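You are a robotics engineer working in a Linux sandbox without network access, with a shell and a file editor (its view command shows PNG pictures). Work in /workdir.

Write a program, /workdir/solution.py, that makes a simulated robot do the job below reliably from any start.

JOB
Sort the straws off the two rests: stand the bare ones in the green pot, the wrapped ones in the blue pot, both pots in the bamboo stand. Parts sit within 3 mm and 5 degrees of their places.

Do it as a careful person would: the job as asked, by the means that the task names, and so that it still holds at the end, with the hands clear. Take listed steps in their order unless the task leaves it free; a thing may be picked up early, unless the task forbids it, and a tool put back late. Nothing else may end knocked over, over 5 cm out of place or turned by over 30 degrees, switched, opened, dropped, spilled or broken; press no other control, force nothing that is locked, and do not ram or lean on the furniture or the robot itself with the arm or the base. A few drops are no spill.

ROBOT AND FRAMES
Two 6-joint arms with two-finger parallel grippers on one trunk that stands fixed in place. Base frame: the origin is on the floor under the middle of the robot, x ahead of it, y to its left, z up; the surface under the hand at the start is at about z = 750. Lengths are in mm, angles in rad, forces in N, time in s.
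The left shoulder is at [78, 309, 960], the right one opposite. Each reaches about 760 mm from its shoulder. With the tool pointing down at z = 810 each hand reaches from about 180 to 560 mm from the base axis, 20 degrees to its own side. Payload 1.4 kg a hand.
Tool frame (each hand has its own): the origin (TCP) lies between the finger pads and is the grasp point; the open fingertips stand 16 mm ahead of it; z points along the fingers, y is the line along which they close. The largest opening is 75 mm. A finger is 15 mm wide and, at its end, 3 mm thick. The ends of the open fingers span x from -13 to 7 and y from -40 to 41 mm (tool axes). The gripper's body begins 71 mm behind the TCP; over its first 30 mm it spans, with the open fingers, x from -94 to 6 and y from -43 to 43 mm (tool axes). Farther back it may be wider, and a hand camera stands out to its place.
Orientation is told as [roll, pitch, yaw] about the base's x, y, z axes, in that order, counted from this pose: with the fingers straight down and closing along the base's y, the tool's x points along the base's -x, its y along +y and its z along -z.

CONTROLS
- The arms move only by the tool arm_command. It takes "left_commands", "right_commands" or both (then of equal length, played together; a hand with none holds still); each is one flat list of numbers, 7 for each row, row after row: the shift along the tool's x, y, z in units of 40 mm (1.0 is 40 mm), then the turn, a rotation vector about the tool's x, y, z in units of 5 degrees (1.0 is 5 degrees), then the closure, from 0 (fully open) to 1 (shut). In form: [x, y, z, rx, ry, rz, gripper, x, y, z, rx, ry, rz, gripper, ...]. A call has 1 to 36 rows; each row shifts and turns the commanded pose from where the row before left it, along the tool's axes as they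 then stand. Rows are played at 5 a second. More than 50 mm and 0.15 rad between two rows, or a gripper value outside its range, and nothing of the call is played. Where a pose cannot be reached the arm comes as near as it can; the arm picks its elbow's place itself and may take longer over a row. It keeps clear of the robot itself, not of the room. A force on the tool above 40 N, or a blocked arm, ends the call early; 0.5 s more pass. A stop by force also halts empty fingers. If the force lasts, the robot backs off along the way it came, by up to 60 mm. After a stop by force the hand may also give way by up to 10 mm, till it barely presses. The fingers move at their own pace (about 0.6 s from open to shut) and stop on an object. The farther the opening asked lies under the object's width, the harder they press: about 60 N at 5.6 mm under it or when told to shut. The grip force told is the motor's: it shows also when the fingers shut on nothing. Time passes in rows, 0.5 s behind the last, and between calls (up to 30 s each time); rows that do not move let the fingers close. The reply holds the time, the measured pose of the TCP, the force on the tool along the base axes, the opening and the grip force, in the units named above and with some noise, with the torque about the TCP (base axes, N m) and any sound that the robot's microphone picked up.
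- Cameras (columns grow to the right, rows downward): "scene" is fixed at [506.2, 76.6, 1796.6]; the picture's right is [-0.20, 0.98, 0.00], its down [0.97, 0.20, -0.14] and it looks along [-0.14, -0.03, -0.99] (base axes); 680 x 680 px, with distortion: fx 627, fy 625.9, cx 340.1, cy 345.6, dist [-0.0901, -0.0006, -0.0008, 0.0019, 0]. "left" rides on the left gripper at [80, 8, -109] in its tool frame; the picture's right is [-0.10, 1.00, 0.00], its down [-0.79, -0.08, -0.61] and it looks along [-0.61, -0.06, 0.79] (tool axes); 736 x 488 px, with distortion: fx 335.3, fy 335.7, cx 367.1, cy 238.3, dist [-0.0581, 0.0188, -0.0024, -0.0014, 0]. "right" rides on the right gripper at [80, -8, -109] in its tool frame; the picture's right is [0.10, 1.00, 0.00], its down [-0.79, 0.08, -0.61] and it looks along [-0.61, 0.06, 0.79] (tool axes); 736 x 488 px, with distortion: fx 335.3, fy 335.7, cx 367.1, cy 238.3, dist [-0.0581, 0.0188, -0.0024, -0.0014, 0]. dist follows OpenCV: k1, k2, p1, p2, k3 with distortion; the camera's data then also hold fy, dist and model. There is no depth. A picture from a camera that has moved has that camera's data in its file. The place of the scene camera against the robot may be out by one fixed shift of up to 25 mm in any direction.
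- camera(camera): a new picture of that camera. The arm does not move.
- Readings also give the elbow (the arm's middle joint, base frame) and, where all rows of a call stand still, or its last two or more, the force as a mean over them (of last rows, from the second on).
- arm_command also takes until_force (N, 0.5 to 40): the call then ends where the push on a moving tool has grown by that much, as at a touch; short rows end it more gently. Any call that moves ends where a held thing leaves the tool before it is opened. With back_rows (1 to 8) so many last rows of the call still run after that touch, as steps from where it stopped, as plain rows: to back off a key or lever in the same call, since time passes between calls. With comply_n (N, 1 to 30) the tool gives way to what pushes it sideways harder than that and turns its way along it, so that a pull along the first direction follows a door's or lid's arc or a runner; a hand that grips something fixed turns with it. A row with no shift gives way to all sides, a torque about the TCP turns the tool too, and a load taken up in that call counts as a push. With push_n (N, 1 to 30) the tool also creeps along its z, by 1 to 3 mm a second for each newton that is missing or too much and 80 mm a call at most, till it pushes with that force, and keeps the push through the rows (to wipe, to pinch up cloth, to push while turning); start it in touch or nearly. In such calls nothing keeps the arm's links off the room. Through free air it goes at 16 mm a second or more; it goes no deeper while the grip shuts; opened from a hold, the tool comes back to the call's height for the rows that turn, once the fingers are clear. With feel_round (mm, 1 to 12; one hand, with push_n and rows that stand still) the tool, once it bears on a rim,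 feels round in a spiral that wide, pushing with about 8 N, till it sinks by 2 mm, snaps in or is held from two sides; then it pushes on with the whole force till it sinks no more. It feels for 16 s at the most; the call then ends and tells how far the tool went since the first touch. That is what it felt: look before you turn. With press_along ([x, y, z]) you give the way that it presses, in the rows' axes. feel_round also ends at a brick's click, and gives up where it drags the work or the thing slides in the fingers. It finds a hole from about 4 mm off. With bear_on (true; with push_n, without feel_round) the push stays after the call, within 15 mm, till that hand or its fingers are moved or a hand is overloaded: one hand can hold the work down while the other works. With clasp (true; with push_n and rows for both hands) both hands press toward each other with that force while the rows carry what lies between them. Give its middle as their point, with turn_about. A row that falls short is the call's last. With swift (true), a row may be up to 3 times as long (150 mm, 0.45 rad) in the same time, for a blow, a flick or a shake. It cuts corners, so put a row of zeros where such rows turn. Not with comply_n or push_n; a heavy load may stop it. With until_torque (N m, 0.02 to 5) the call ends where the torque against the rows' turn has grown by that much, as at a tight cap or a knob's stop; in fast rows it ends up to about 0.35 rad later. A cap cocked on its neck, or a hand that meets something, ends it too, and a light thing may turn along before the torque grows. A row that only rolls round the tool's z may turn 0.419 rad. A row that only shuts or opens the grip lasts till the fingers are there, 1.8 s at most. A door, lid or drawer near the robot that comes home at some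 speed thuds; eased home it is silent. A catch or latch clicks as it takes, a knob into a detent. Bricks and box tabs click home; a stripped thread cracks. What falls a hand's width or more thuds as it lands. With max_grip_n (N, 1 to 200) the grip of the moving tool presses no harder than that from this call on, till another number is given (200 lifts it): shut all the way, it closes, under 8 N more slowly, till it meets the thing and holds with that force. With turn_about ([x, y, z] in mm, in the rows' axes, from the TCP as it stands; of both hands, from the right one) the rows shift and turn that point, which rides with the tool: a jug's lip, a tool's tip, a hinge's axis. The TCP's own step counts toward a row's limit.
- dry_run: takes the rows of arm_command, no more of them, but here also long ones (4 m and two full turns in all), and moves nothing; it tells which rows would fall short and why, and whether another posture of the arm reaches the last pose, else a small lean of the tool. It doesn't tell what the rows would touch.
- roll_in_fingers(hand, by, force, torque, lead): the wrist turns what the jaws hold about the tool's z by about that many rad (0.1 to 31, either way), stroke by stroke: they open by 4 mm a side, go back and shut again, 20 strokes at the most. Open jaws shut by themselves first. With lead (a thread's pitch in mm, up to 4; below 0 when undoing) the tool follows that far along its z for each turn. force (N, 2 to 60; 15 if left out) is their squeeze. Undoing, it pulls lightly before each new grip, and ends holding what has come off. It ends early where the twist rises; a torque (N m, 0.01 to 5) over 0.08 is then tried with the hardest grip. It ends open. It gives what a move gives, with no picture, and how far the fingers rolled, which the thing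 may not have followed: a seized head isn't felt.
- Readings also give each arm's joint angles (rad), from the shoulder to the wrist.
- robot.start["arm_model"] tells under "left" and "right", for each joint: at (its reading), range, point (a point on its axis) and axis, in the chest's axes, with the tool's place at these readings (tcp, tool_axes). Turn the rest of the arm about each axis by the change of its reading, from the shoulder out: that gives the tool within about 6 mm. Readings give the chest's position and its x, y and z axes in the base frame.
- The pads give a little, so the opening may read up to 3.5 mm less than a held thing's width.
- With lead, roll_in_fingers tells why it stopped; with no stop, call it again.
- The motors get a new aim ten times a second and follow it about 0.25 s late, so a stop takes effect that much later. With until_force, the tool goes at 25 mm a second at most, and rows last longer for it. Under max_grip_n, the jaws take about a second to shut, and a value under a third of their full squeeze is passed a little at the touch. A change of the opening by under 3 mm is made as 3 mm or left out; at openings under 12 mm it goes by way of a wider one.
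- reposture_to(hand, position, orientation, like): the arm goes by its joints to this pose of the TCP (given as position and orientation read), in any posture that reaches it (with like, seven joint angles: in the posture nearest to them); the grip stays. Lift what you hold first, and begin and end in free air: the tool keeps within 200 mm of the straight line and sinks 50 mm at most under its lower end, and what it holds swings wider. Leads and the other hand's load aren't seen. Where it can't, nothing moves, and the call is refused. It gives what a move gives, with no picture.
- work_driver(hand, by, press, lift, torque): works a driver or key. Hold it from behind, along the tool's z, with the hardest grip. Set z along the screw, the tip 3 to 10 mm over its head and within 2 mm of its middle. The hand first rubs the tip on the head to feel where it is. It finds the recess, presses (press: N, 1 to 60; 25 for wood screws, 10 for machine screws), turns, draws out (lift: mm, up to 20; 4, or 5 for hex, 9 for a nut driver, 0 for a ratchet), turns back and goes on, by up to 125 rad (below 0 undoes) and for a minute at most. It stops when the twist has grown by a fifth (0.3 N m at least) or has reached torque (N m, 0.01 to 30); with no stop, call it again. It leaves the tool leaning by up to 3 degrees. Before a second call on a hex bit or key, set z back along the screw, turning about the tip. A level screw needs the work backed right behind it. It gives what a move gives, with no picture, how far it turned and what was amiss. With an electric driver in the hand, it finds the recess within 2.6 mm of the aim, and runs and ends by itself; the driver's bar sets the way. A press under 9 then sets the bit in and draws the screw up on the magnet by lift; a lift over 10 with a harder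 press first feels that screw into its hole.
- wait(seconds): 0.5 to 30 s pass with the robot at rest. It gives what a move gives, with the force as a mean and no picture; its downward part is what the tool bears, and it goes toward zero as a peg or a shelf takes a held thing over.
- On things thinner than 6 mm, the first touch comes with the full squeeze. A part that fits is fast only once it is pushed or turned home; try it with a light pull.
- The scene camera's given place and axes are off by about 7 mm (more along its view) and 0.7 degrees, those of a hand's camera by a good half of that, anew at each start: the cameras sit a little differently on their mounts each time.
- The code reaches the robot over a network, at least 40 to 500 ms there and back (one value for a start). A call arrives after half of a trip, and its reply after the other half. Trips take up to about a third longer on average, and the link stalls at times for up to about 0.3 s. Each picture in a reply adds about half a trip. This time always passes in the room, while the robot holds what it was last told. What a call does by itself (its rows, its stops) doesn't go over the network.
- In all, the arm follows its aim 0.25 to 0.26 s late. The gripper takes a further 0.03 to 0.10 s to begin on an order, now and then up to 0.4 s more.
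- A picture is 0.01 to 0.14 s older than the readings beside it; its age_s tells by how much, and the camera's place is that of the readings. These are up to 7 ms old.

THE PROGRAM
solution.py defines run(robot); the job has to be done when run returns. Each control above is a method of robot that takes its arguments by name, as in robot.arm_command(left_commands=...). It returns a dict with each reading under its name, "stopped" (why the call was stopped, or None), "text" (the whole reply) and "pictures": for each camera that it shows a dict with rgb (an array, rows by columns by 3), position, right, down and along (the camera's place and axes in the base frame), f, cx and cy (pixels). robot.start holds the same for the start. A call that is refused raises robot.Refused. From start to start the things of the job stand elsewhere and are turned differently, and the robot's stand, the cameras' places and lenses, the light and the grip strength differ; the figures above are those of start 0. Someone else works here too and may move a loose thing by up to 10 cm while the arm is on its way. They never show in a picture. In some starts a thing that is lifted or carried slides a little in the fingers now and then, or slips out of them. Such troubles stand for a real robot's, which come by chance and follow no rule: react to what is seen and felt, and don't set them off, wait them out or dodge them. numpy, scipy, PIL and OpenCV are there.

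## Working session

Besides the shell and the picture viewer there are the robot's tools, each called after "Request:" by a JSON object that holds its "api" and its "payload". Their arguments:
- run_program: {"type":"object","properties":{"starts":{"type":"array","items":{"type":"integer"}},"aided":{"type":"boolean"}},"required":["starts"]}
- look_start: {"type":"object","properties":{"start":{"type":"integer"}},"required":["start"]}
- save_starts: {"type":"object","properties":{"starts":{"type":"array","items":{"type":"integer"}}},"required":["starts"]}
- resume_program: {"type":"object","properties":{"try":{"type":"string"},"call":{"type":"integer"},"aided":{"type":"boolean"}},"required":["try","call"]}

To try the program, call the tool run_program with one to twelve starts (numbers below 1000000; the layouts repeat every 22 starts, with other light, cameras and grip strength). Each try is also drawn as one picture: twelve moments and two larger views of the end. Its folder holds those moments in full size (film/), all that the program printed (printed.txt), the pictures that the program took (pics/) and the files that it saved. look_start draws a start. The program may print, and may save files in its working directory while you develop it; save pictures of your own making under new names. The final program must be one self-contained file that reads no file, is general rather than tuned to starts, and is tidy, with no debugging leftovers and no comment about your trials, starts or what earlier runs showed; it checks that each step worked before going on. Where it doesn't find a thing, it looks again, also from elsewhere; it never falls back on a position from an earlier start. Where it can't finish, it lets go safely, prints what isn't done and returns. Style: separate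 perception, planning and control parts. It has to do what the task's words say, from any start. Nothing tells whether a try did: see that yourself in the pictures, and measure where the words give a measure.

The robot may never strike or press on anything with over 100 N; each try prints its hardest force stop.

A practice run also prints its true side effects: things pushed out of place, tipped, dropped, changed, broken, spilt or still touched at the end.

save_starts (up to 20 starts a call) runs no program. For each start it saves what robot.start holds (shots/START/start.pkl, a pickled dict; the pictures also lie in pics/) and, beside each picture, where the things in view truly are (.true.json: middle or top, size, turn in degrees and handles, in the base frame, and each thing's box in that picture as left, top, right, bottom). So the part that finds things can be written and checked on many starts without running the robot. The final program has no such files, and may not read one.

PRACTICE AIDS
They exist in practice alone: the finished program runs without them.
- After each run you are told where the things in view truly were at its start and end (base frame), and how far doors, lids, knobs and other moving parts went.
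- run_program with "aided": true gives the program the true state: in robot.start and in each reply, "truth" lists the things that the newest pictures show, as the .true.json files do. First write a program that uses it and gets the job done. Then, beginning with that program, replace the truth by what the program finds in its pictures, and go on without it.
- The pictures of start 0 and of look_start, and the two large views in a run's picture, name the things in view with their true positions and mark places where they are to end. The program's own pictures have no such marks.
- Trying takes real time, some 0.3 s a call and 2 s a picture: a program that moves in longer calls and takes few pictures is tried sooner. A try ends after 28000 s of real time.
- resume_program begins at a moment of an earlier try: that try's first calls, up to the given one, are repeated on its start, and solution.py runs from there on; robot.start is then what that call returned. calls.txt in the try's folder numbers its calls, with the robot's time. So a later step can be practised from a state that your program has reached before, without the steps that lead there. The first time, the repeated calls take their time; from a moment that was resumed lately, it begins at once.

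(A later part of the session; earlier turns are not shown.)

```bash
cd /workdir/dev; cat src/1_geometry.py src/2_models.py
```

```text
"""Sort straws into two pots and stand the pots in the bamboo stand.

The parts of the file, in order: geometry, models of the things, perception,
planning, control and the task. Lengths are in mm and angles in rad.
"""
import collections
import contextlib
import functools
import itertools

import cv2
import numpy as np
from scipy.ndimage import gaussian_filter1d, map_coordinates, maximum_filter1d
from scipy.spatial import ConvexHull
from scipy.spatial.transform import Rotation

# ============================================================================
# Geometry: poses, convex shapes and the arms' kinematics
# ============================================================================

TABLE = 750.0
DEG = np.pi / 180
UP = np.array([0.0, 0.0, 1.0])
HANDS = ("left", "right")
SIDE = {"left": 1, "right": -1}
TOOL_DOWN = np.diag([-1.0, 1.0, -1.0, 1.0])
FULL_OPENING = 75.0
JOINT_LOW = np.array([-2.583, -1.536, 0.52, -1.536, 0.035, -2.059])  # the elbow stays a little bent
JOINT_HIGH = np.array([3.019, 2.059, 3.054, 1.536, 3.107, 2.059])


def unit(vector):
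    return vector / (np.linalg.norm(vector, axis=-1, keepdims=True) + 1e-12)


def shift(x=0.0, y=0.0, z=0.0):
    pose = np.eye(4)
    pose[:3, 3] = x, y, z
    return pose


def turn(axis, angle):
    i, j = {"x": (1, 2), "y": (2, 0), "z": (0, 1)}[axis]
    pose = np.eye(4)
    pose[i, i] = pose[j, j] = np.cos(angle)
    pose[j, i] = np.sin(angle)
    pose[i, j] = -pose[j, i]
    return pose


def inverse(pose):
    result = np.eye(4)
    result[:3, :3] = pose[:3, :3].T
    result[:3, 3] = -pose[:3, :3].T @ pose[:3, 3]
    return result


def apply(pose, points):
    return np.asarray(points, float) @ pose[:3, :3].T + pose[:3, 3]


def from_twist(twist):
    """The pose given by a rotation vector and a shift."""
    pose = shift(*twist[3:])
    pose[:3, :3] = Rotation.from_rotvec(twist[:3]).as_matrix()
    return pose


def to_twist(pose):
    return np.r_[Rotation.from_matrix(pose[:3, :3]).as_rotvec(), pose[:3, 3]]


def from_axes(axes, origin):
    pose = shift(*origin)
    pose[:3, :3] = Rotation.from_matrix(np.transpose(axes)).as_matrix()
    return pose


def between(first, second, share):
    return first @ from_twist(to_twist(inverse(first) @ second) * share)


def tool_pose(point, heading, pitch):
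    """Fingers down at pitch 0, level along the heading at a quarter turn."""
    return shift(*point) @ turn("z", heading) @ turn("y", -pitch) @ TOOL_DOWN


def bearing(vector):
    return np.arctan2(vector[1], vector[0])


def box(xs, ys, zs):
    return np.array(list(itertools.product(xs, ys, zs)), float)


def ring(radius, height, angles):
    return np.stack([radius * np.cos(angles), radius * np.sin(angles), np.full(len(angles), height)], 1)


def rings(*levels):
    """Corners of a round shape about z, from (radius, height) pairs."""
    return np.vstack([ring(radius, height, np.arange(16) * np.pi / 8) for radius, height in levels])


class Convex:
    """A convex solid, kept as its corners and its bounding planes."""

    def __init__(self, corners):
        self.corners = np.asarray(corners, float)
        self.planes = np.unique(ConvexHull(self.corners).equations.round(5), axis=0)

    def heights(self, points):
        return points @ self.planes[:, :3].T + self.planes[:, 3]

    def distance(self, points):
        """Never more than the true distance; negative inside."""
        return self.heights(points).max(-1)

    def blocks(self, points, eye, margin):
        """Which lines of sight from the eye to the points cross the solid, grown by the margin."""
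        start = self.heights(eye) - margin
        slope = self.heights(points) - margin - start
        crossing = -start / np.where(abs(slope) < 1e-9, 1e-9, slope)
        enter = np.where(slope < 0, crossing, 0).max(-1)
        leave = np.where(slope >= 0, crossing, 1).min(-1)
        return np.maximum(enter, 0) < np.minimum(leave, 1)


# What the readings miss, with its spread: joint offsets, place and tilt of the arm's base,
# sag of three joints, link lengths, and a remainder at the tool that changes with the posture.
OFFSET, BASE, SAG, LINK, REMAINDER = slice(0, 6), slice(6, 11), slice(11, 14), slice(14, 17), slice(17, 23)
ERROR_SPREAD = np.r_[np.array([0.5, 1.5, 3.5, 2.0, 1.2, 2.5]) * DEG, 12, 5, 5, 0.3 * DEG, 0.7 * DEG,
                     np.array([0.7, 0.7, 0.5]) * DEG, 1.5, 1.5, 1.5, np.full(3, 0.15 * DEG), np.full(3, 0.6)]
NO_ERROR = np.zeros(len(ERROR_SPREAD))


def arm_base(side):
    return np.array([60.0, 300.0 * side, 960.0])


def arm_frames(side, joints, error=NO_ERROR):
    """Frames of the shoulder, the elbow, the wrist and the tool."""
    levers = np.sin(np.cumsum(joints[1:4]))
    q = joints + error[OFFSET]
    q[1:4] += error[SAG] * levers
    base, link = error[BASE], error[LINK]
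    shoulder = (shift(*(arm_base(side) + base[:3])) @ turn("x", base[3]) @ turn("y", base[4])
                @ turn("z", -side * q[0]) @ shift(20) @ turn("y", q[1]))
    elbow = shoulder @ shift(z=264 + link[0]) @ turn("y", q[2] - np.pi / 2)
    wrist = elbow @ shift(245 + link[1], 0, 60) @ turn("y", q[3] - np.pi / 2)
    tool = (wrist @ shift(z=-74) @ turn("x", side * (q[4] - np.pi / 2)) @ turn("z", side * q[5])
            @ shift(-44, 0, link[2] - 166.3) @ TOOL_DOWN)
    if error[REMAINDER].any():
        tool = tool @ from_twist(error[REMAINDER])
    return shoulder, elbow, wrist, tool


def ideal_joints(side, pose):
    """Joint angles of an arm without errors for a tool pose, or None beyond its reach."""
    centre = apply(pose, [-44, 0, -166.3]) - arm_base(side)
    azimuth = bearing(centre)
    wrist = turn("z", -azimuth) @ pose @ TOOL_DOWN
    pitch = np.arctan2(wrist[0, 2], wrist[2, 2])
    out = np.hypot(centre[0], centre[1]) - 20 + 74 * np.sin(pitch)
    rise = centre[2] + 74 * np.cos(pitch)
    upper, fore, span = 264.0, np.hypot(245, 60), np.hypot(out, rise)
    if not 50 < span < upper + fore:
        return None
    shoulder = np.arctan2(out, rise) - np.arccos((upper ** 2 + span ** 2 - fore ** 2) / (2 * upper * span))
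    elbow = np.arccos((span ** 2 - upper ** 2 - fore ** 2) / (2 * upper * fore)) + np.arctan2(60, 245)
    return np.array([-side * azimuth, shoulder, elbow, pitch + np.pi - shoulder - elbow,
                     np.pi / 2 - side * np.arcsin(np.clip(wrist[1, 2], -1, 1)),
                     side * np.arctan2(wrist[1, 0], wrist[1, 1])])


def solve_joints(side, pose, error, margin=0.06):
    """Joint readings at which the tool truly has the pose, or None outside the joints' range."""
    aim = shift(*-error[BASE][:3]) @ pose
    for _ in range(3):
        joints = ideal_joints(side, aim)
        if joints is None:
            return None
        joints = joints - error[OFFSET]
        aim = pose @ inverse(arm_frames(side, joints, error)[3]) @ aim
    inside = (joints > JOINT_LOW + margin).all() and (joints < JOINT_HIGH - margin).all()
    return joints if inside else None


# ============================================================================
# Models of the things: their solids, and the edges that they show in a picture
# ============================================================================

GREY, WHITE, GREEN, BLUE, EITHER = range(5)  # picture channels for edges; in the last, either side may be the brighter


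def edge_rows(points, tangents, brighter, channel):
    """One row for each edge point: place, direction, way to the brighter side, channel."""
    columns = [np.broadcast_to(column, points.shape) for column in (points, tangents, brighter)]
    return np.hstack(columns + [np.full((len(points), 1), channel)])


def line_edge(start, end, count, brighter, channel=GREY):
    start, end = np.array(start, float), np.array(end, float)
    points = start + (np.arange(count)[:, None] + 0.5) / count * (end - start)
    return edge_rows(points, unit(end - start), np.array(brighter, float), channel)


def arc_edge(centre, radius, angles, outward, upward, channel=GREY):
    out = ring(1.0, 0.0, angles)
    return edge_rows(centre + radius * out, np.cross(UP, out), outward * out + upward * UP, channel)


class Body:
    """Something rigid whose pose in its parent's frame is estimated."""

    size = 6
    parts = ()
    slack = 0.1  # how much thicker or thinner than its model it may look
    SURE = 0.85  # the share of its edges that the scene camera finds as long as it has not moved
    NEAR_MISSES = ()  # shifts along its x at which many of its edges would seem to fit as well

    def __init__(self, name, state, parent=None):
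        self.name, self.state, self.parent = name, state, parent

    @property
    def pose(self):
        return self.state if self.parent is None else self.parent.pose @ self.state

    @property
    def place(self):
        return self.pose[:3, 3]

    @property
    def axis(self):
        return self.pose[:3, 2]

    def lineage(self):
        return [self] + ([] if self.parent is None else self.parent.lineage())

    def moved(self, state, step):
        pose = shift(*(state[:3, 3] + step[3:]))
        pose[:3, :3] = Rotation.from_rotvec(step[:3]).as_matrix() @ state[:3, :3]
        return pose

    def motion(self):
        """The body's turn and shift, along the world's axes, for a unit step of each of its unknowns."""
        return np.eye(6) if self.parent is None else np.kron(np.eye(2), self.parent.pose[:3, :3])

    def edges(self, eye):
        return np.zeros((0, 10))

    def distance(self, points):
        local = apply(inverse(self.pose), points)
        return np.min([part.distance(local) for part in self.parts], axis=0)


class Stand(Body):
    """The bamboo block; x runs along it."""

    HALF_LENGTH, HALF_WIDTH, HEIGHT = 124.9, 51.8, 30.0
    HOLE_OFFSET, HOLE_RADIUS, HOLE_FLOOR = 62.4, 32.4, 8.0
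    PATTERN_HEIGHT, PATTERN_TURNS = HEIGHT, np.arange(0, 180, 4) * DEG
    parts = (Convex(box((-HALF_LENGTH, HALF_LENGTH), (-HALF_WIDTH, HALF_WIDTH), (0, HEIGHT))),)

    def holes(self):
        """Middles of the two holes' floors, from right to left."""
        holes = apply(self.pose, [[way * self.HOLE_OFFSET, 0, self.HOLE_FLOOR] for way in (-1, 1)])
        return holes[np.argsort(holes[:, 1])]

    def edges(self, eye):
        x, y, z = self.HALF_LENGTH, self.HALF_WIDTH, self.HEIGHT
        rows = []
        for way in (-1, 1):
            rows += [line_edge([5 - x, way * y, z], [x - 5, way * y, z], 24, [0, -way, 0]),
                     line_edge([way * x, 5 - y, z], [way * x, y - 5, z], 12, [-way, 0, 0]),
                     arc_edge([way * self.HOLE_OFFSET, 0, z], self.HOLE_RADIUS, np.arange(24) * np.pi / 12, 1, 0)]
        return np.vstack(rows)

    @classmethod
    def pattern(cls, x, y):
        """Brightness from above, and where it counts."""
        outside = np.maximum(abs(x) - cls.HALF_LENGTH, abs(y) - cls.HALF_WIDTH)
        hole = np.hypot(abs(x) - cls.HOLE_OFFSET, y) < cls.HOLE_RADIUS
        return (outside < 0) * (1 - 0.45 * hole), outside < 14


class Rest(Body):
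    """A plate with two notched ribs; the straws lie along its y."""

    HALF_X, HALF_Y, PLATE = 94.9, 84.9, 5.7
    RIB_OFFSET, RIB_HALF, RIB_TOP = 65.0, 3.9, 22.0
    NOTCHES, STRAW_HEIGHT = 31.0 * (np.arange(6) - 2.5), 21.8
    PATTERN_HEIGHT, PATTERN_TURNS = 10.0, np.arange(0, 180, 4) * DEG
    NEAR_MISSES = (16, -16, 31, -31, 8, -8, 23, -23)
    parts = (Convex(box((-HALF_X, HALF_X), (-HALF_Y, HALF_Y), (0, PLATE))),
             Convex(box((-HALF_X, HALF_X), (RIB_OFFSET - RIB_HALF, RIB_OFFSET + RIB_HALF), (0, RIB_TOP))),
             Convex(box((-HALF_X, HALF_X), (-RIB_OFFSET - RIB_HALF, RIB_HALF - RIB_OFFSET), (0, RIB_TOP))))

    def notch_pose(self, notch, drawn=0.0):
        """The pose in the rest of a straw that lies in that notch, shifted along itself."""
        return shift(notch, drawn, self.STRAW_HEIGHT) @ turn("x", np.pi / 2)

    def edges(self, eye):
        x, y, z = self.HALF_X, self.HALF_Y, self.PLATE
        rows = []
        for way in (-1, 1):
            if way * eye[0] < x:
                rows.append(line_edge([way * x, -50, z], [way * x, 50, z], 10, [-way, 0, 0]))
            if way * eye[1] < y + 0.3 * eye[2]:
                rows.append(line_edge([8 - x, way * y, z], [x - 8, way * y, z], 22, [0, -way, 0]))
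            for tooth, flank in itertools.product(self.NOTCHES[1:] - 15.5, (-1, 1)):
                rib = way * self.RIB_OFFSET + flank * self.RIB_HALF
                rows.append(line_edge([tooth - 7, rib, self.RIB_TOP], [tooth + 7, rib, self.RIB_TOP], 2, [0, -flank, 0]))
        points = np.vstack(rows)
        shaded = self.parts[1].blocks(points[:, :3], eye, 1.5) | self.parts[2].blocks(points[:, :3], eye, 1.5)
        return points[~shaded | (points[:, 2] > z)]

    @classmethod
    def pattern(cls, x, y):
        outside = np.maximum(abs(x) - cls.HALF_X, abs(y) - cls.HALF_Y)
        notch = abs(x[..., None] - cls.NOTCHES).min(-1) < 8
        rib = abs(abs(y) - cls.RIB_OFFSET) < cls.RIB_HALF
        return (outside < 0) * (1 + 0.4 * rib), (outside < 14) & ~notch


class Pot(Body):
    """A tapered paper pot; its origin is the middle of its foot."""

    FOOT_RADIUS, TOP_RADIUS, RIM_RADIUS, HEIGHT, FLOOR = 28.06, 40.2, 41.2, 148.4, 4.0
    BAND, SURE = (9.4, 135.7), 0.5
    PATTERN_HEIGHT, PATTERN_TURNS = HEIGHT, (0.0,)
    parts = (Convex(rings((FOOT_RADIUS, 0), (RIM_RADIUS, HEIGHT))),)

    def __init__(self, name, state, parent=None):
        super().__init__(name, state, parent)
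        self.colour, self.straws = None, []
        self.tried, self.sets = False, 0
        self.squeeze = 1.0  # how far a grip flattens it along its y

    @property
    def slack(self):
        return 0.3 if self.parent is None else 1.5

    @classmethod
    def radius(cls, height):
        return cls.FOOT_RADIUS + (cls.TOP_RADIUS - cls.FOOT_RADIUS) * height / cls.HEIGHT

    def edges(self, eye):
        scale = np.array([1, self.squeeze, 1])
        eye = eye / scale
        facing, ratio = bearing(eye), self.radius(eye[2]) / np.hypot(eye[0], eye[1])
        rows = [np.zeros((0, 10))]
        if self.colour is not None and ratio < 0.7:
            half, count = np.arccos(ratio), min(int(18 * np.hypot(*unit(eye)[:2])), 14)
            for out in ring(1.0, 0.0, facing + np.array([-half, half])):
                low, high = (out * self.radius(z) + z * UP for z in (15, 128))
                rows.append(line_edge(low, high, count, -out, self.colour))
            angles = facing + np.linspace(-0.7, 0.7, 10) * half
            for height, upward in zip(self.BAND, (1, -1)):
                if abs(eye[2] - height) < 2 * np.hypot(eye[0], eye[1]):
                    rows.append(arc_edge(height * UP, self.radius(height), angles, 0, upward, self.colour))
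        if eye[2] > self.HEIGHT + 30:
            angles = facing + np.pi + np.linspace(-1, 1, 32) * (1.3 if eye[2] < 600 else 3.04)
            rows.append(arc_edge(self.HEIGHT * UP, self.RIM_RADIUS, angles, -1, 0, WHITE))
        return np.vstack(rows) * np.r_[scale, np.ones(7)]

    @classmethod
    def pattern(cls, x, y):
        outside = np.hypot(x, y) - cls.RIM_RADIUS
        return (outside < 0) * (1 + 0.5 * (outside > -5)), (outside < 12) & (outside > -18)


class Sheaf(Body):
    """The room that straws standing in a pot may take up above its rim."""

    def __init__(self, pot, *newcomers):
        super().__init__("sheaf", pot.pose)
        self.top = pot.FLOOR + max(2 * straw.half for straw in [*pot.straws, *newcomers])
        radius = pot.RIM_RADIUS + 0.36 * (self.top - pot.HEIGHT)
        self.parts = (Convex(rings((pot.RIM_RADIUS, pot.HEIGHT), (radius, self.top - 12), (radius - 8, self.top))),)


class Straw(Body):
    """A bare (black) or wrapped (white) straw along its own z."""

    def __init__(self, wrapped, state, parent=None):
        super().__init__("wrapped straw" if wrapped else "bare straw", state, parent)
        self.wrapped, self.tries = wrapped, 0
        # It is brighter or darker than its ground, and can be told from it at some least contrast.
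        self.sign, self.channel, self.contrast = (1, WHITE, 25) if wrapped else (-1, GREY, 8)
        self.radius, self.half, self.slack = (3.9, 110.0, 0.6) if wrapped else (3.4, 100.0, 0.3)
        self.parts = (Convex(rings((self.radius, -self.half), (self.radius, self.half))),)

    def ends(self):
        return apply(self.pose, [-self.half * UP, self.half * UP])

    def beside(self, points, lengths=1.0):
        """Which points lie on the straw or in its shadow, if it were that many times as long."""
        local = apply(inverse(self.pose), points)
        return (np.hypot(local[..., 0], local[..., 1]) < 15) & (abs(local[..., 2]) < lengths * self.half)

    def edges(self, eye):
        across = unit(np.cross(UP, eye))
        reach = 56 if isinstance(self.parent, Rest) and not self.wrapped else self.half - 14
        count = int(reach / np.clip(np.linalg.norm(eye) / 80, 3, 5))
        channel = EITHER if self.wrapped and isinstance(self.parent, Hand) else self.channel  # white is dark against lamps
        return np.vstack([line_edge(out * self.radius - reach * UP, out * self.radius + reach * UP,
                                    count, -self.sign * out, channel) for out in (across, -across)])


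class Fingers(Body):
    """The outline of the fully open fingers, from which a hand camera's mount is measured."""

    # Stretches of one finger's outline (x, y beyond its pad, z), points on each, way to the background.
    OUTLINE = (((5.4, -0.2, 14.7), (5.8, 2.7, 15.4), 2, (0, 0, 1)),
               ((5.8, 2.7, 15.4), (5.9, 7.6, -12.0), 8, (0, 1, 0)),
               ((5.9, 7.6, -12.0), (6.0, 22.1, -46.9), 12, (0, 1, 0)),
               ((1.0, 0.1, 15.2), (-5.4, 0.1, 14.8), 2, (0, -1, 0)),
               ((-5.4, 0.1, 14.8), (-19.4, 0.2, -0.7), 8, (0, -1, 0)),
               ((-19.4, 0.2, -0.7), (-49.2, 2.4, -32.6), 8, (0, -1, 0)))

    def edges(self, eye):
        pad = np.array([0, FULL_OPENING / 2, 0])
        return np.vstack([line_edge((pad + start) * mirror, (pad + end) * mirror, count, mirror * way)
                          for start, end, count, way in self.OUTLINE
                          for mirror in np.array([[1, 1, 1], [1, -1, 1]])])


class Hand(Body):
    """A gripper on its arm; the unknowns are the errors of the arm's readings."""

    size = len(ERROR_SPREAD)
    # One finger in two convex pieces (x, y beyond its pad, z).
    FINGER = (np.vstack([box((6.5, -8), (0, 3), (16,)), box((6.5, -31), (0, 8), (-12,))]),
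              np.vstack([box((6.5, -31), (0, 8), (-12,)), box((6.5, -52), (0, 17), (-33,)),
                         box((6.5, -92), (0, 26), (-54, -66))]))
    BODY = Convex(box((8, -96), (-52, 52), (-55, -82)))
    MOTORS = Convex(box((-12, -76), (-32, 32), (-82, -200)))
    LENS = Convex(apply(shift(80, 0, -109) @ turn("y", -37.6 * DEG), box((-12, 12), (-21, 21), (-22, 1))))
    STALK = Convex(box((-12, 80), (-12, 12), (-124, -112)))
    UPPER_ARM = Convex(box((-40, 40), (-45, 45), (-30, 300)))
    FOREARM = Convex(box((-35, 285), (-45, 45), (-35, 100)))
    WRIST = Convex(box((-45, 45), (-45, 45), (-110, 35)))
    WRIST_MOTOR = Convex(box((30, 92), (-31, 31), (-105, -43)))

    def __init__(self, name):
        super().__init__(name, NO_ERROR)
        self.side, self.joints, self.opening, self.grip = SIDE[name], None, FULL_OPENING, 0.0

    @property
    def pose(self):
        return arm_frames(self.side, self.joints, self.state)[3]

    @property
    def parts(self):
        return self.fingers(self.opening) + [self.BODY, self.MOTORS, self.LENS, self.STALK]

    @classmethod
    def fingers(cls, opening):
        return [Convex((piece + [0, opening / 2, 0]) * [1, way, 1]) for piece in cls.FINGER for way in (1, -1)]

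    def links(self, joints):
        """The arm's links, each as a pose and a solid."""
        shoulder, elbow, wrist, _ = arm_frames(self.side, joints, self.state)
        return [(shoulder, self.UPPER_ARM), (elbow, self.FOREARM), (wrist, self.WRIST), (wrist, self.WRIST_MOTOR)]

    def moved(self, state, step):
        return state + step

    def motion(self):
        pose, steps = self.pose, np.diag(ERROR_SPREAD * 1e-3)
        twists = [to_twist(inverse(pose) @ arm_frames(self.side, self.joints, self.state + step)[3]) for step in steps]
        return np.kron(np.eye(2), pose[:3, :3]) @ np.transpose(twists) / np.diag(steps)
```

```bash
cd /workdir/dev; cat src/3_perception.py
```

```text
# ============================================================================
# Perception: pictures, the estimate of the world, and finding things
# ============================================================================


def spread(turns, shifts):
    """Standard deviations of a pose, from degrees and millimetres."""
    return np.r_[np.broadcast_to(turns, 3) * DEG, np.broadcast_to(shifts, 3)]


def picture_pose(picture):
    return from_axes([picture["right"], picture["down"], picture["along"]], picture["position"])


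def read_pose(reply, hand):
    pose = shift(*reply[hand + "_position"])
    pose[:3, :3] = Rotation.from_euler("xyz", reply[hand + "_orientation"]).as_matrix()
    return pose @ TOOL_DOWN


class View:
    """A picture together with the camera that took it."""

    def __init__(self, picture, camera):
        self.lens, self.camera = picture, camera
        self.rgb = cv2.GaussianBlur(np.asarray(picture["rgb"], np.float32), (0, 0), 0.7)
        red, green, blue = np.moveaxis(self.rgb, -1, 0)
        self.channels = {GREY: (red + green + blue) / 3, WHITE: blue, EITHER: blue,
                         GREEN: 2 * (green - np.maximum(red, blue)), BLUE: 1.5 * blue - 2 * red}

    def project(self, points):
        """Pixels of points in the world; far outside the picture for those that it cannot show."""
        local = apply(inverse(self.camera.pose), points)
        x, y = np.moveaxis(local[..., :2] / np.maximum(local[..., 2:], 1), -1, 0)
        k1, k2, p1, p2, _ = self.lens["dist"]
        square = x * x + y * y
        gain = 1 + k1 * square + k2 * square ** 2
        pixels = np.stack([self.lens["f"] * (x * gain + 2 * p1 * x * y + p2 * (square + 2 * x * x)) + self.lens["cx"],
                           self.lens["fy"] * (y * gain + 2 * p2 * x * y + p1 * (square + 2 * y * y)) + self.lens["cy"]], -1)
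        return np.where(((local[..., 2] > 20) & (square < 2.2))[..., None], pixels, -1e3)

    def inside(self, pixels, border=4):
        return ((pixels > border) & (pixels < np.array(self.rgb.shape[1::-1]) - border - 1)).all(-1)

    def sample(self, channel, pixels):
        return map_coordinates(self.channels[channel], [pixels[..., 1], pixels[..., 0]], order=1, mode="nearest")

    def burnt_out(self, pixels, normals):
        """Where both sides of an edge are too bright for it to show."""
        return np.minimum(*[self.sample(WHITE, pixels + way * normals) for way in (2, -2)]) > 240

    def shows(self, points, hidden):
        """Which points fall in the picture, on pixels that are not hidden."""
        pixels = self.project(points)
        columns, rows = np.moveaxis(np.clip(pixels, 0, np.array(hidden.shape[::-1]) - 1).round().astype(int), -1, 0)
        return self.inside(pixels) & ~hidden[rows, columns]

    def steps(self, pixels, normals, channels, reach):
        """The rise in brightness across each edge, at offsets up to the reach along its normal."""
        offsets = np.arange(-reach - 1, reach + 1.01, 0.5)
        tangents = normals[:, ::-1] * [1, -1]
        spots = (pixels[:, None, None] + offsets[:, None, None] * normals[:, None, None]
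                 + np.array([-1.5, 0, 1.5])[:, None] * tangents[:, None, None])
        profiles = np.zeros(spots.shape[:2])
        for channel in np.unique(channels):
            profiles[channels == channel] = self.sample(int(channel), spots[channels == channel]).mean(-1)
        rises = profiles[:, 4:] - profiles[:, :-4]
        return offsets[2:-2], np.where(channels[:, None] == EITHER, abs(rises), rises)


class Outline:
    """The edges that some bodies should show in a view, and how they shift with the unknowns."""

    def __init__(self, world, view, bodies):
        eye = view.camera.place
        rows, owners = [], []
        for index, body in enumerate(bodies):
            pose = body.pose
            local = body.edges(apply(inverse(pose), eye))
            rows.append(np.hstack([apply(pose, local[:, :3]), local[:, 3:6] @ pose[:3, :3].T,
                                   local[:, 6:9] @ pose[:3, :3].T, local[:, 9:], local[:, 2:3]]))
            owners += [index] * len(local)
        rows, owners = np.vstack(rows), np.array(owners, int)
        shown = world.visible(view, rows[:, :3], [bodies[index] for index in owners])
        rows, self.owners = rows[shown], owners[shown]
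        points, self.channels = rows[:, :3], rows[:, 9]
        self.pixels = view.project(points)
        flow = np.stack([view.project(points + 0.1 * axis) - self.pixels for axis in np.eye(3)], -1) / 0.1
        self.normals = unit(np.einsum("nij,nj->ni", flow, rows[:, 3:6])[:, ::-1] * [1, -1])
        self.normals *= np.sign(np.einsum("ni,nij,nj->n", self.normals, flow, rows[:, 6:9]))[:, None]
        gradient = np.einsum("ni,nij->nj", self.normals, flow)
        self.jacobian = np.zeros((len(points), len(world.covariance)))
        for body, slot in world.slots().items():
            carried = np.array([body in other.lineage() for other in bodies], float)[self.owners]
            sign = carried - (body in view.camera.lineage())
            if sign.any():
                twists = np.hstack([np.cross(points - body.place, gradient), gradient])
                self.jacobian[:, slot] = sign[:, None] * twists @ body.motion()
        # Each body may look thicker or thinner than its model, more so toward one end.
        swell = np.eye(len(bodies))[self.owners] * [body.slack for body in bodies] * np.linalg.norm(gradient, axis=1)[:, None]
        self.swell = np.hstack([swell, swell * rows[:, 10:] / 80])


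class World:
    """A Kalman filter over the poses of all things and cameras and the errors of both arms."""

    EDGE_NOISE, EDGE_STEP, INLIER = 0.8, 7.0, 1.3

    def __init__(self, start):
        self.bodies, self.covariance = [], np.zeros((0, 0))
        self.random = np.random.default_rng(0)
        self.hands = {name: self.add(Hand(name), ERROR_SPREAD) for name in HANDS}
        self.note(start)
        scene = Body("scene", picture_pose(start["pictures"]["scene"]))
        self.cameras = {"scene": self.add(scene, spread(0.7, 14))}
        for name, hand in self.hands.items():
            mount = inverse(read_pose(start, name)) @ picture_pose(start["pictures"][name])
            self.cameras[name] = self.add(Body(name + " camera", mount, hand), spread(0.3, 3.5))

    def note(self, reply):
        for name, hand in self.hands.items():
            hand.joints = np.delete(np.array(reply[name + "_joint angles"], float), 2)
            hand.opening = float(np.clip(reply[name + "_grip_width"], 0, FULL_OPENING))
            hand.grip = reply[name + "_finger_force"]

    def all(self, kind):
        return [body for body in self.bodies if isinstance(body, kind)]

    def things(self):
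        return self.all((Stand, Rest, Pot, Straw))

    def other(self, hand):
        return next(other for other in self.hands.values() if other is not hand)

    def held(self, hand):
        return next((thing for thing in self.things() if thing.parent is hand), None)

    def in_notch(self, rest, notch):
        return next((straw for straw in self.all(Straw) if straw.parent is rest and abs(straw.state[0, 3] - notch) < 10), None)

    def slots(self):
        ends = np.cumsum([body.size for body in self.bodies])
        return {body: slice(end - body.size, end) for body, end in zip(self.bodies, ends)}

    def add(self, body, deviation):
        self.bodies.append(body)
        self.covariance = np.pad(self.covariance, (0, body.size))
        self.loosen(body, deviation)
        return body

    def remove(self, body):
        slot = self.slots()[body]
        self.covariance = np.delete(np.delete(self.covariance, slot, 0), slot, 1)
        self.bodies.remove(body)

    def loosen(self, body, deviation):
        """Add to the doubt about a body. A held thing turns about the grasp point."""
        slot, root = self.slots()[body], np.diag(deviation)
        if isinstance(body.parent, Hand) and body in self.things():
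            root[3:] += np.cross(root[:3].T, body.state[:3, 3]).T
        self.covariance[slot, slot] += root @ root.T + 1e-9 * np.eye(body.size)

    def put(self, body, pose, deviation, parent=None, source=None):
        """Give a body a new pose. It shares the errors of the source: the camera or hand that told the pose."""
        if body in self.bodies:
            self.remove(body)
        body.parent, body.state = parent, pose if parent is None else inverse(parent.pose) @ pose
        self.add(body, deviation)
        slots, sharing = self.slots(), np.eye(len(self.covariance))
        for link in source.lineage() if source else []:
            motion = link.motion()
            motion[3:] += np.cross(motion[:3].T, body.place - link.place).T
            sharing[slots[body], slots[link]] = motion * (deviation > 0)[:, None]
        self.covariance = sharing @ self.covariance @ sharing.T
        return body

    def snapshot(self):
        return {body: (body.state, body.parent) for body in self.bodies}, self.covariance.copy()

    def restore(self, snapshot):
        self.bodies, self.covariance = list(snapshot[0]), snapshot[1].copy()
        for body, (state, parent) in snapshot[0].items():
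            body.state, body.parent = state, parent

    def visible(self, view, points, owners=None):
        """Which points lie in the picture with nothing known in front of them."""
        shown = view.inside(view.project(points))
        eye = view.camera.place
        owners = [None] * len(points) if owners is None else owners
        solids = [(body, body.pose, part) for body in self.things() for part in body.parts]
        for hand in self.hands.values():
            own = view.camera.parent is hand
            pose = hand.pose
            solids += [(hand, pose, part) for part in (hand.parts[:-2] if own else hand.parts)]
            solids += [] if own else [(hand, *link) for link in hand.links(hand.joints)]
        for body, pose, part in solids:
            subject = shown & np.array([owner is not body and not isinstance(owner, Fingers) for owner in owners], bool)
            margin = 0.7 if not isinstance(body, Hand) else 1.5 if view.camera.parent is body else 6.0
            back = inverse(pose)
            shown[subject] = ~part.blocks(apply(back, points[subject]), apply(back, eye), margin)
        return shown

    def observe(self, view, bodies=None):
        """Fit the estimate to a view. For each body in it, tell the share of its edges that was found."""
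        bodies = self.things() if bodies is None else bodies
        if view.camera.parent is not None:
            self._renew_remainder(view.camera.parent)
        before = self.snapshot()
        shares = self._fit(view, bodies)
        missed = [body for body, share in shares.items() if share < FOUND]
        if missed:
            self.restore(before)
            others = [body for body in shares if body not in missed]
            if others:
                self._fit(view, others)
        return shares

    def probe(self, view, bodies):
        """Tell the shares that a view shows, and leave the estimate as it is."""
        before = self.snapshot()
        shares = self.observe(view, bodies)
        self.restore(before)
        return shares

    def _renew_remainder(self, hand):
        index = np.arange(len(self.covariance))[self.slots()[hand]][REMAINDER]
        self.covariance[index, :] = self.covariance[:, index] = 0
        self.covariance[index, index] = ERROR_SPREAD[REMAINDER] ** 2
        hand.state = np.r_[hand.state[:REMAINDER.start], NO_ERROR[REMAINDER]]

    def _fit(self, view, bodies):
        root = np.linalg.cholesky(self.covariance)
        slots, states = self.slots(), {body: body.state for body in self.bodies}

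        def outline_at(guess):
            step = root @ guess
            for body, slot in slots.items():
                body.state = body.moved(states[body], step[slot])
            return Outline(self, view, bodies)

        guess = np.zeros(len(root))
        outline = outline_at(guess)
        if len(outline.pixels) < 8:
            return {}
        for scale in (1.0, 0.3):
            if len(outline.pixels) >= 8:
                guess = guess + scale * self._search(view, outline, outline.jacobian @ root * scale)
                outline = outline_at(guess)
        swelling = np.zeros(2 * len(bodies))
        doubt = np.diag(np.r_[np.full(len(root), 0.01), swelling + 0.3])
        for width in (6.0, 4.0, 3.0, 2.5):
            slopes = np.hstack([outline.jacobian @ root, outline.swell])
            widths = np.minimum(np.hypot(width, 2 * np.sqrt(((slopes @ doubt) * slopes).sum(1))), 10)
            offsets, found = self._nearest_edges(view, outline, widths)
            step = np.zeros(len(doubt))
            for _ in range(5):
                weights = found / (1 + ((offsets - slopes @ step) * 4 / widths) ** 2) / self.EDGE_NOISE ** 2
                doubt = np.linalg.inv(slopes.T @ (slopes * weights[:, None]) + np.eye(len(doubt)))
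                step = doubt @ (slopes.T @ (weights * offsets) - np.r_[guess, swelling])
            guess, swelling = guess + step[:len(root)], swelling + step[len(root):]
            outline = outline_at(guess)
            outline.pixels += outline.normals * (outline.swell @ swelling)[:, None]
        covariance = root @ doubt[:len(root), :len(root)] @ root.T
        self.covariance = (covariance + covariance.T) / 2
        offsets, found = self._nearest_edges(view, outline, np.full(len(outline.pixels), 3.0))
        found &= abs(offsets) < self.INLIER
        owners = np.where(found | ~view.burnt_out(outline.pixels, outline.normals), outline.owners, -1)
        return {body: found[owners == index].mean() for index, body in enumerate(bodies) if (owners == index).sum() >= 10}

    def _search(self, view, outline, slopes):
        """Seek, by ever narrower random draws, the step that lays the most edges on the picture's."""
        reach = int(min(3 * np.linalg.norm(slopes, axis=1).max(), 70))
        if reach < 4:
            return np.zeros(slopes.shape[1])
        offsets, steps = view.steps(outline.pixels, outline.normals, outline.channels, reach + 6)
        steps = np.clip(steps, 0, 30)
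        ways = np.linalg.svd(slopes, full_matrices=False)[2][:10]
        slopes, rows = slopes @ ways.T, np.arange(len(steps))
        mean, scatter = np.zeros(len(ways)), np.eye(len(ways))
        for blur in (9, 7, 5, 3, 2)[0 if reach > 15 else 2:]:
            support = gaussian_filter1d(maximum_filter1d(steps, 2 * blur + 1, axis=1), blur, axis=1)
            draws = self.random.multivariate_normal(mean, scatter, 2500 if reach > 15 else 600)
            columns = np.clip(((draws @ slopes.T - offsets[0]) * 2).round().astype(int), 0, len(offsets) - 1)
            scores = support[rows, columns].mean(1) - 0.02 * (draws ** 2).sum(1)
            best = draws[np.argsort(-scores)[:40]]
            mean, scatter = best[:10].mean(0), 1.5 * np.cov(best.T)
< truncated lines 287-326 >
...      own = view.camera.parent is hand
        solids += [(hand.pose, part) for part in (hand.parts[:-3] if own else hand.parts)]
        solids += [] if own else hand.links(hand.joints)
    mask, back = np.zeros(view.rgb.shape[:2], np.uint8), inverse(view.camera.pose)
    for pose, part in solids:
        corners = apply(back @ pose, part.corners)
        if corners[:, 2].min() > 5:
            pixels = corners[:, :2] / corners[:, 2:] * view.lens["f"] + [view.lens["cx"], view.lens["cy"]]
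            exact = view.project(apply(pose, part.corners))
            pixels = np.where(exact > -1e3, exact, pixels)
            cv2.fillConvexPoly(mask, cv2.convexHull(pixels.round().astype(np.int32)), 1)
    return cv2.dilate(mask, np.ones((5, 5), np.uint8)) > 0


def clutter(world):
    """The things that hide the table, or that could be taken for a stray straw."""
    return world.all((Pot, Straw)) + [Sheaf(pot) for pot in world.all(Pot) if pot.straws]


def ground_height(world, point):
    """The height of what a pot would stand on at that point."""
    for stand in world.all(Stand):
        if np.linalg.norm((stand.holes() - point)[:, :2], axis=1).min() < 14:
            return TABLE + stand.HOLE_FLOOR
        if stand.distance(np.array([[*point[:2], TABLE + 10]]))[0] < 0:
            return TABLE + stand.HEIGHT
    return TABLE


def candidates(world, view, kind, area, count):
    """Poses on the table at which the view from above is most like that kind of thing."""
    rim = 60 if kind is Pot else 150
    area = [(low - rim, high + rim) for low, high in area]
    values, clear, points = top_view(view, cover(world, view), kind.PATTERN_HEIGHT, area, WHITE if kind is Pot else GREY)
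    if not clear.any():
        return []
    values[~clear] = np.median(values[clear])
    values += world.random.normal(0, 3, values.shape).astype(np.float32)
    half = int(rim / TOP_STEP)
    xs, ys = np.mgrid[-half:half + 1, -half:half + 1] * TOP_STEP
    scores = []
    for angle in kind.PATTERN_TURNS:
        pattern, counts = kind.pattern(xs * np.cos(angle) + ys * np.sin(angle), ys * np.cos(angle) - xs * np.sin(angle))
        scores.append(cv2.matchTemplate(values, pattern.astype(np.float32), cv2.TM_CCOEFF_NORMED,
                                        mask=counts.astype(np.float32)))
    scores, points = np.nan_to_num(scores), points[half:-half, half:-half]
    poses = []
    while len(poses) < count and scores.max() > 0.4:
        angle, row, column = np.unravel_index(scores.argmax(), scores.shape)
        poses.append(shift(*points[row, column, :2], TABLE) @ turn("z", kind.PATTERN_TURNS[angle]))
        scores[:, np.linalg.norm(points - points[row, column], axis=-1) < 45] = 0
    return poses


def try_pose(world, view, body, pose):
    """The share of its edges that a standing body shows near a rough pose, and the estimate that goes with it."""
    height = ground_height(world, pose[:3, 3]) if isinstance(body, Pot) else TABLE
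    if body in world.bodies and pose[:3, 0] @ body.pose[:3, 0] < 0:
        pose = pose @ turn("z", np.pi)
    before, best = world.snapshot(), (0, None)
    for offset in (0, *body.NEAR_MISSES):
        world.put(body, shift(z=height - TABLE) @ pose @ shift(offset), ON_TABLE if height == TABLE else ON_STAND,
                  source=view.camera)
        share = world.observe(view, [body]).get(body, 0)
        if share > best[0]:
            best = share, world.snapshot()
        world.restore(before)
        if not 0.3 < best[0] < 0.97:
            break
    return best


def locate(world, view, body, area=WORK_AREA):
    """Find a stand, a rest or a pot anywhere in the area, and enter it in the world."""
    rivals = [other.place for other in world.all(type(body)) if other is not body]
    best = FOUND + 0.1, None
    last = [shift(z=TABLE - body.place[2]) @ body.pose] if body in world.bodies else []
    for pose in candidates(world, view, type(body), area, 3 + len(rivals)) + last:
        if all(np.linalg.norm(pose[:2, 3] - place[:2]) > 60 for place in rivals):
            trial = try_pose(world, view, body, pose)
            afar = last and np.linalg.norm(pose[:3, 3] - last[0][:3, 3]) > 150  # that needs stronger evidence
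            if trial[0] > best[0] + (0.15 if best[1] else 0) + (0.2 if afar else 0):
                best = trial
    if best[1]:
        world.restore(best[1])
    return best[1] is not None


def notch_contents(world, view, rest):
    """For each notch of a rest seen from above: "bare", "wrapped", "empty", or None where that is not plain."""
    contents, hidden = [], cover(world, view, [thing for thing in clutter(world) if thing.parent is not rest])

    def stripe(notch, ys):
        """How much brighter a stretch of the notch's line is than the ground beside it, and how bright that ground is."""
        points = apply(rest.pose, [box([notch + offset], ys, [rest.STRAW_HEIGHT]) for offset in (0, -11, 11)])
        middle, *beside = view.sample(WHITE, view.project(points))[:, view.shows(points[0], hidden)]
        ground = np.maximum(*beside)
        return (np.median(middle - ground), np.median(ground) + 1) if len(middle) >= 5 else (np.nan, np.nan)

    for notch in rest.NOTCHES:
        rise, plate = stripe(notch, np.linspace(-45, 45, 13))
        overhangs = [stripe(notch, way * np.linspace(89, 105, 7))[0] / plate for way in (1, -1)]
        if rise / plate < -0.22:
            contents.append("bare")
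        elif rise / plate > 0.1 or plate > GLARE and np.fmax(*overhangs) > 0.4:
            contents.append("wrapped")
        else:
            plain = abs(rise / plate) < 0.07 and (plate <= GLARE or np.max(overhangs) < 0.2)
            contents.append("empty" if plain else None)
    return contents


def wall_colour(world, view, pot):
    """GREEN or BLUE if the pot's wall clearly shows that colour in the view."""
    facing = bearing(apply(inverse(pot.pose), view.camera.place))
    points = apply(pot.pose, np.vstack([ring(pot.radius(z), z, facing + np.linspace(-0.6, 0.6, 5))
                                        for z in range(30, 125, 12)]))
    points = points[world.visible(view, points, [pot] * len(points))]
    if len(points) < 12:
        return None
    columns, rows = view.project(points).round().astype(int).T
    red, green, blue = np.median(view.rgb[rows, columns], axis=0) + 1
    if green > 1.2 * red and green > 1.1 * blue:
        return GREEN
    return BLUE if blue > 1.45 * red and blue > 1.15 * green else None


def fit_lengthwise(world, view, straw, reach):
    """Slide a straw's estimate along its axis to where the view shows its ends."""
    along = np.arange(-straw.half - reach, straw.half + reach + 1)
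    line = straw.place + along[:, None] * straw.axis
    across = (straw.radius + 3) * unit(np.cross(straw.axis, view.camera.place - straw.place))
    middle, *beside = straw.sign * view.sample(straw.channel, view.project(np.array([line, line + across, line - across])))
    shown = world.visible(view, line, [straw] * len(line))
    core = shown & (abs(along) < straw.half - reach)
    if core.sum() < 20:
        return
    # Where the ground is as dark or as bright as the straw, the view tells nothing.
    ground = np.max(beside, axis=0)
    expected = np.median(middle[core]) - ground
    weights = np.clip(expected / straw.contrast - 1, 0, 1) * shown
    evidence = weights * np.clip(4 * (middle - ground) / np.maximum(expected, 1) - 1, -1, 1)
    offsets = np.arange(-reach, reach + 1)
    scores = np.convolve(evidence, np.ones(int(2 * straw.half) + 1), "valid") - 0.25 * abs(offsets)
    straw.state = straw.state @ shift(z=offsets[scores.argmax()])


def fit_held(world, own, other, thing, slip):
    """Fit a held thing to the views of its own and the other hand. Tell the shares found.

    It is sought as it was, then as if it had slid a little, then swung ever farther about the grasp.
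    """
    before, axis, best = world.snapshot(), thing.axis, (-np.inf, None, None)
    wide = 1.5 * slip + spread(0.7, 1.5)
    trials = [(0, slip / 4, (own, other)), (0, slip, (own, other)), (0, slip, (other, own)), (0, wide, (own, other))]
    for swing, doubt, views in trials + [(swing, wide, (other, own)) for swing in (2, -2, 4, -4, -6)]:
        world.restore(before)
        thing.state = turn("y", swing * slip[1]) @ thing.state
        world.loosen(thing, doubt)
        shares = {view: world.observe(view) for view in views}
        turned = np.arccos(min(thing.axis @ axis, 1))
        score = (shares[own].get(thing, FOUND) + 2 * shares[other].get(thing, FOUND)) / 3 - 0.5 * turned
        if score > best[0] + 0.08:
            best = score, {**shares[own], **shares[other]}, world.snapshot()
        if best[0] > (0.85 if doubt is not wide else WELL_FOUND):
            break
    world.restore(best[2])
    return best[1]


def ridges(values, weights, angle, straw):
    """How much a line like that straw stands out at that angle, for each spot of a top view."""
    along, half = np.array([np.sin(angle), np.cos(angle)]), int(straw.half / RIDGE_STEP)
    beside = [cv2.warpAffine(values, np.c_[np.eye(2), way * 7 / RIDGE_STEP * along[::-1] * [1, -1]],
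                             values.shape[::-1], borderMode=cv2.BORDER_REPLICATE) for way in (1, -1)]
    if straw.wrapped:
        contrast = (values - np.maximum(*beside) - 15) / 2
    else:  # a shadow on a bright ground is not dark enough
        contrast = np.minimum(*beside) - values - 0.5 * np.maximum(values - 60, 0)
    kernel = np.zeros((2 * half + 1, 2 * half + 1), np.float32)
    cv2.line(kernel, *[tuple((half + way * half * along).round().astype(int).tolist()) for way in (1, -1)], 1)
    return cv2.filter2D((np.clip(contrast, -4, 16) * weights).astype(np.float32), -1, kernel / kernel.sum())


class Baseline:
    """The scene camera's picture of the table without stray straws, as far as it has been seen."""

    def __init__(self, view, hidden):
        self.view, self.hidden = view, hidden

    def extend(self, view, hidden):
        rgb = np.where(hidden[..., None], self.view.lens["rgb"], view.lens["rgb"])
        self.view, self.hidden = View(dict(view.lens, rgb=rgb), view.camera), self.hidden & hidden

    def follow(self, scene, before, after):
        """Allow for a thing that has moved, given the pixels that it covered before and after."""
        before, after = (cv2.dilate(mask.astype(np.uint8), np.ones((13, 13))) > 0 for mask in (before, after))
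        self.hidden = self.hidden | before
        self.extend(scene, ~after)

    def strays(self, world, scene, wrapped, unseen):
        """The likeliest straws of one kind that the scene shows and the baseline does not, with a score each.

        Spots that the baseline has not seen count with the weight given as unseen.
        """
        model = Straw(wrapped, None)
        flat = functools.partial(top_view, height=5.0, area=WORK_AREA, channel=model.channel, step=RIDGE_STEP)
        values, clear, points = flat(scene, cover(world, scene, clutter(world)))
        before, seen, _ = flat(self.view, self.hidden)
        weights = np.where(seen, 1.0, unseen)
        for rest in world.all(Rest):
            local, eye = (apply(inverse(rest.pose), spots) for spots in (points, scene.camera.place))
            plate = (abs(local[..., :2]) < (rest.HALF_X - 10, rest.RIB_OFFSET - 10)).all(-1)
            border = (abs(local[..., :2]) < (rest.HALF_X + 4, rest.HALF_Y + 4)).all(-1) & ~plate
            weights[plate], seen[plate] = 1, False
            weights[border & (wrapped | ~seen)] = 0
            clear &= ~np.any([rib.blocks(local, eye, 3) for rib in rest.parts[1:]], axis=0)
        for straw in world.all(Straw):
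            clear &= ~straw.beside(points)
        angles = np.arange(0, 180, 2.5) * DEG
        scores = np.array([ridges(values, clear * weights, angle, model)
                           - cv2.dilate(ridges(before, clear * weights * seen, angle, model), np.ones((3, 3))).clip(0)
                           for angle in angles])
        for _ in range(3):
            angle, row, column = np.unravel_index(scores.argmax(), scores.shape)
            straw = Straw(wrapped, shift(*points[row, column]) @ turn("z", angles[angle]) @ turn("y", np.pi / 2))
            score, scores[:, straw.beside(points, 2.0)] = scores.max(), 0
            yield score, straw
            scores[:, straw.beside(points)] = 0  # the caller may have measured it better


def bed(world, view, straw):
    """Enter a stray straw that the view showed, resting on whatever is under its line."""
    along, heading = np.arange(-straw.half, straw.half + 1, 3), bearing(straw.axis)
    line = straw.place * [1, 1, 0] + along[:, None] * ring(1.0, 0.0, [heading]) + TABLE * UP
    heights, ground = np.arange(1.0, Stand.HEIGHT), np.zeros(len(along))
    for thing in world.all((Stand, Rest, Straw)):
        if thing is not straw:
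            inside = thing.distance(line[:, None] + heights[:, None] * UP) < 0.5
            ground = np.maximum(ground, (inside * heights).max(1))
    slopes = np.linspace(-0.4, 0.4, 161)
    levels = (ground - slopes[:, None] * along).max(1) + 0.1 * abs(slopes)
    pose = (shift(*straw.place[:2], TABLE + levels.min() + straw.radius) @ turn("z", heading)
            @ turn("y", np.pi / 2 - np.arctan(slopes[levels.argmin()])))
    world.put(straw, pose, PROPPED if ground.any() else FLAT, source=view.camera)


def runs_along(world, straw):
    """Whether a supposed straw is rather a rib or another straw."""
    line = np.linspace(*straw.ends(), 40)
    solids = [(rest.pose, rib) for rest in world.all(Rest) for rib in rest.parts[1:]]
    solids += [(other.pose, other.parts[0]) for other in world.all(Straw) if other is not straw]
    return any(np.mean(part.distance(apply(inverse(pose), line - 4 * UP)) < 1.5) > 0.5 for pose, part in solids)


def name_pots(world, view, shares):
    """Give the pots that the view shows their colour."""
    for pot in world.all(Pot):
        colour = wall_colour(world, view, pot)
        if pot.colour is None and colour not in [other.colour for other in world.all(Pot)]:
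            pot.colour, pot.name = colour, "green pot" if colour == GREEN else "blue pot"


def pinched(held):
    """The pose in the tool that a straw or a pot takes when the fingers close on it."""
    axis = unit(held[:3, 2] * [1, 0, 1])
    return from_axes([np.cross([0, 1, 0], axis), [0, 1, 0], axis], held[:3, 3] * [1, 0, 1])


def enters(straw, pot):
    """Whether the straw's lower end is inside the pot."""
    foot = min(apply(inverse(pot.pose), straw.ends()), key=lambda end: end[2])
    return foot[2] < pot.HEIGHT and np.hypot(foot[0], foot[1]) < pot.radius(foot[2]) + 6


def sits(pot, hole, tolerance):
    """Whether the pot stands upright in the hole, its middle that near the hole's axis."""
    offset = apply(pot.pose, pot.HEIGHT / 2 * UP) - hole - pot.HEIGHT / 2 * UP
    return np.hypot(offset[0], offset[1]) < tolerance and abs(offset[2]) < 3 and pot.axis[2] > np.cos(3 * DEG)
```

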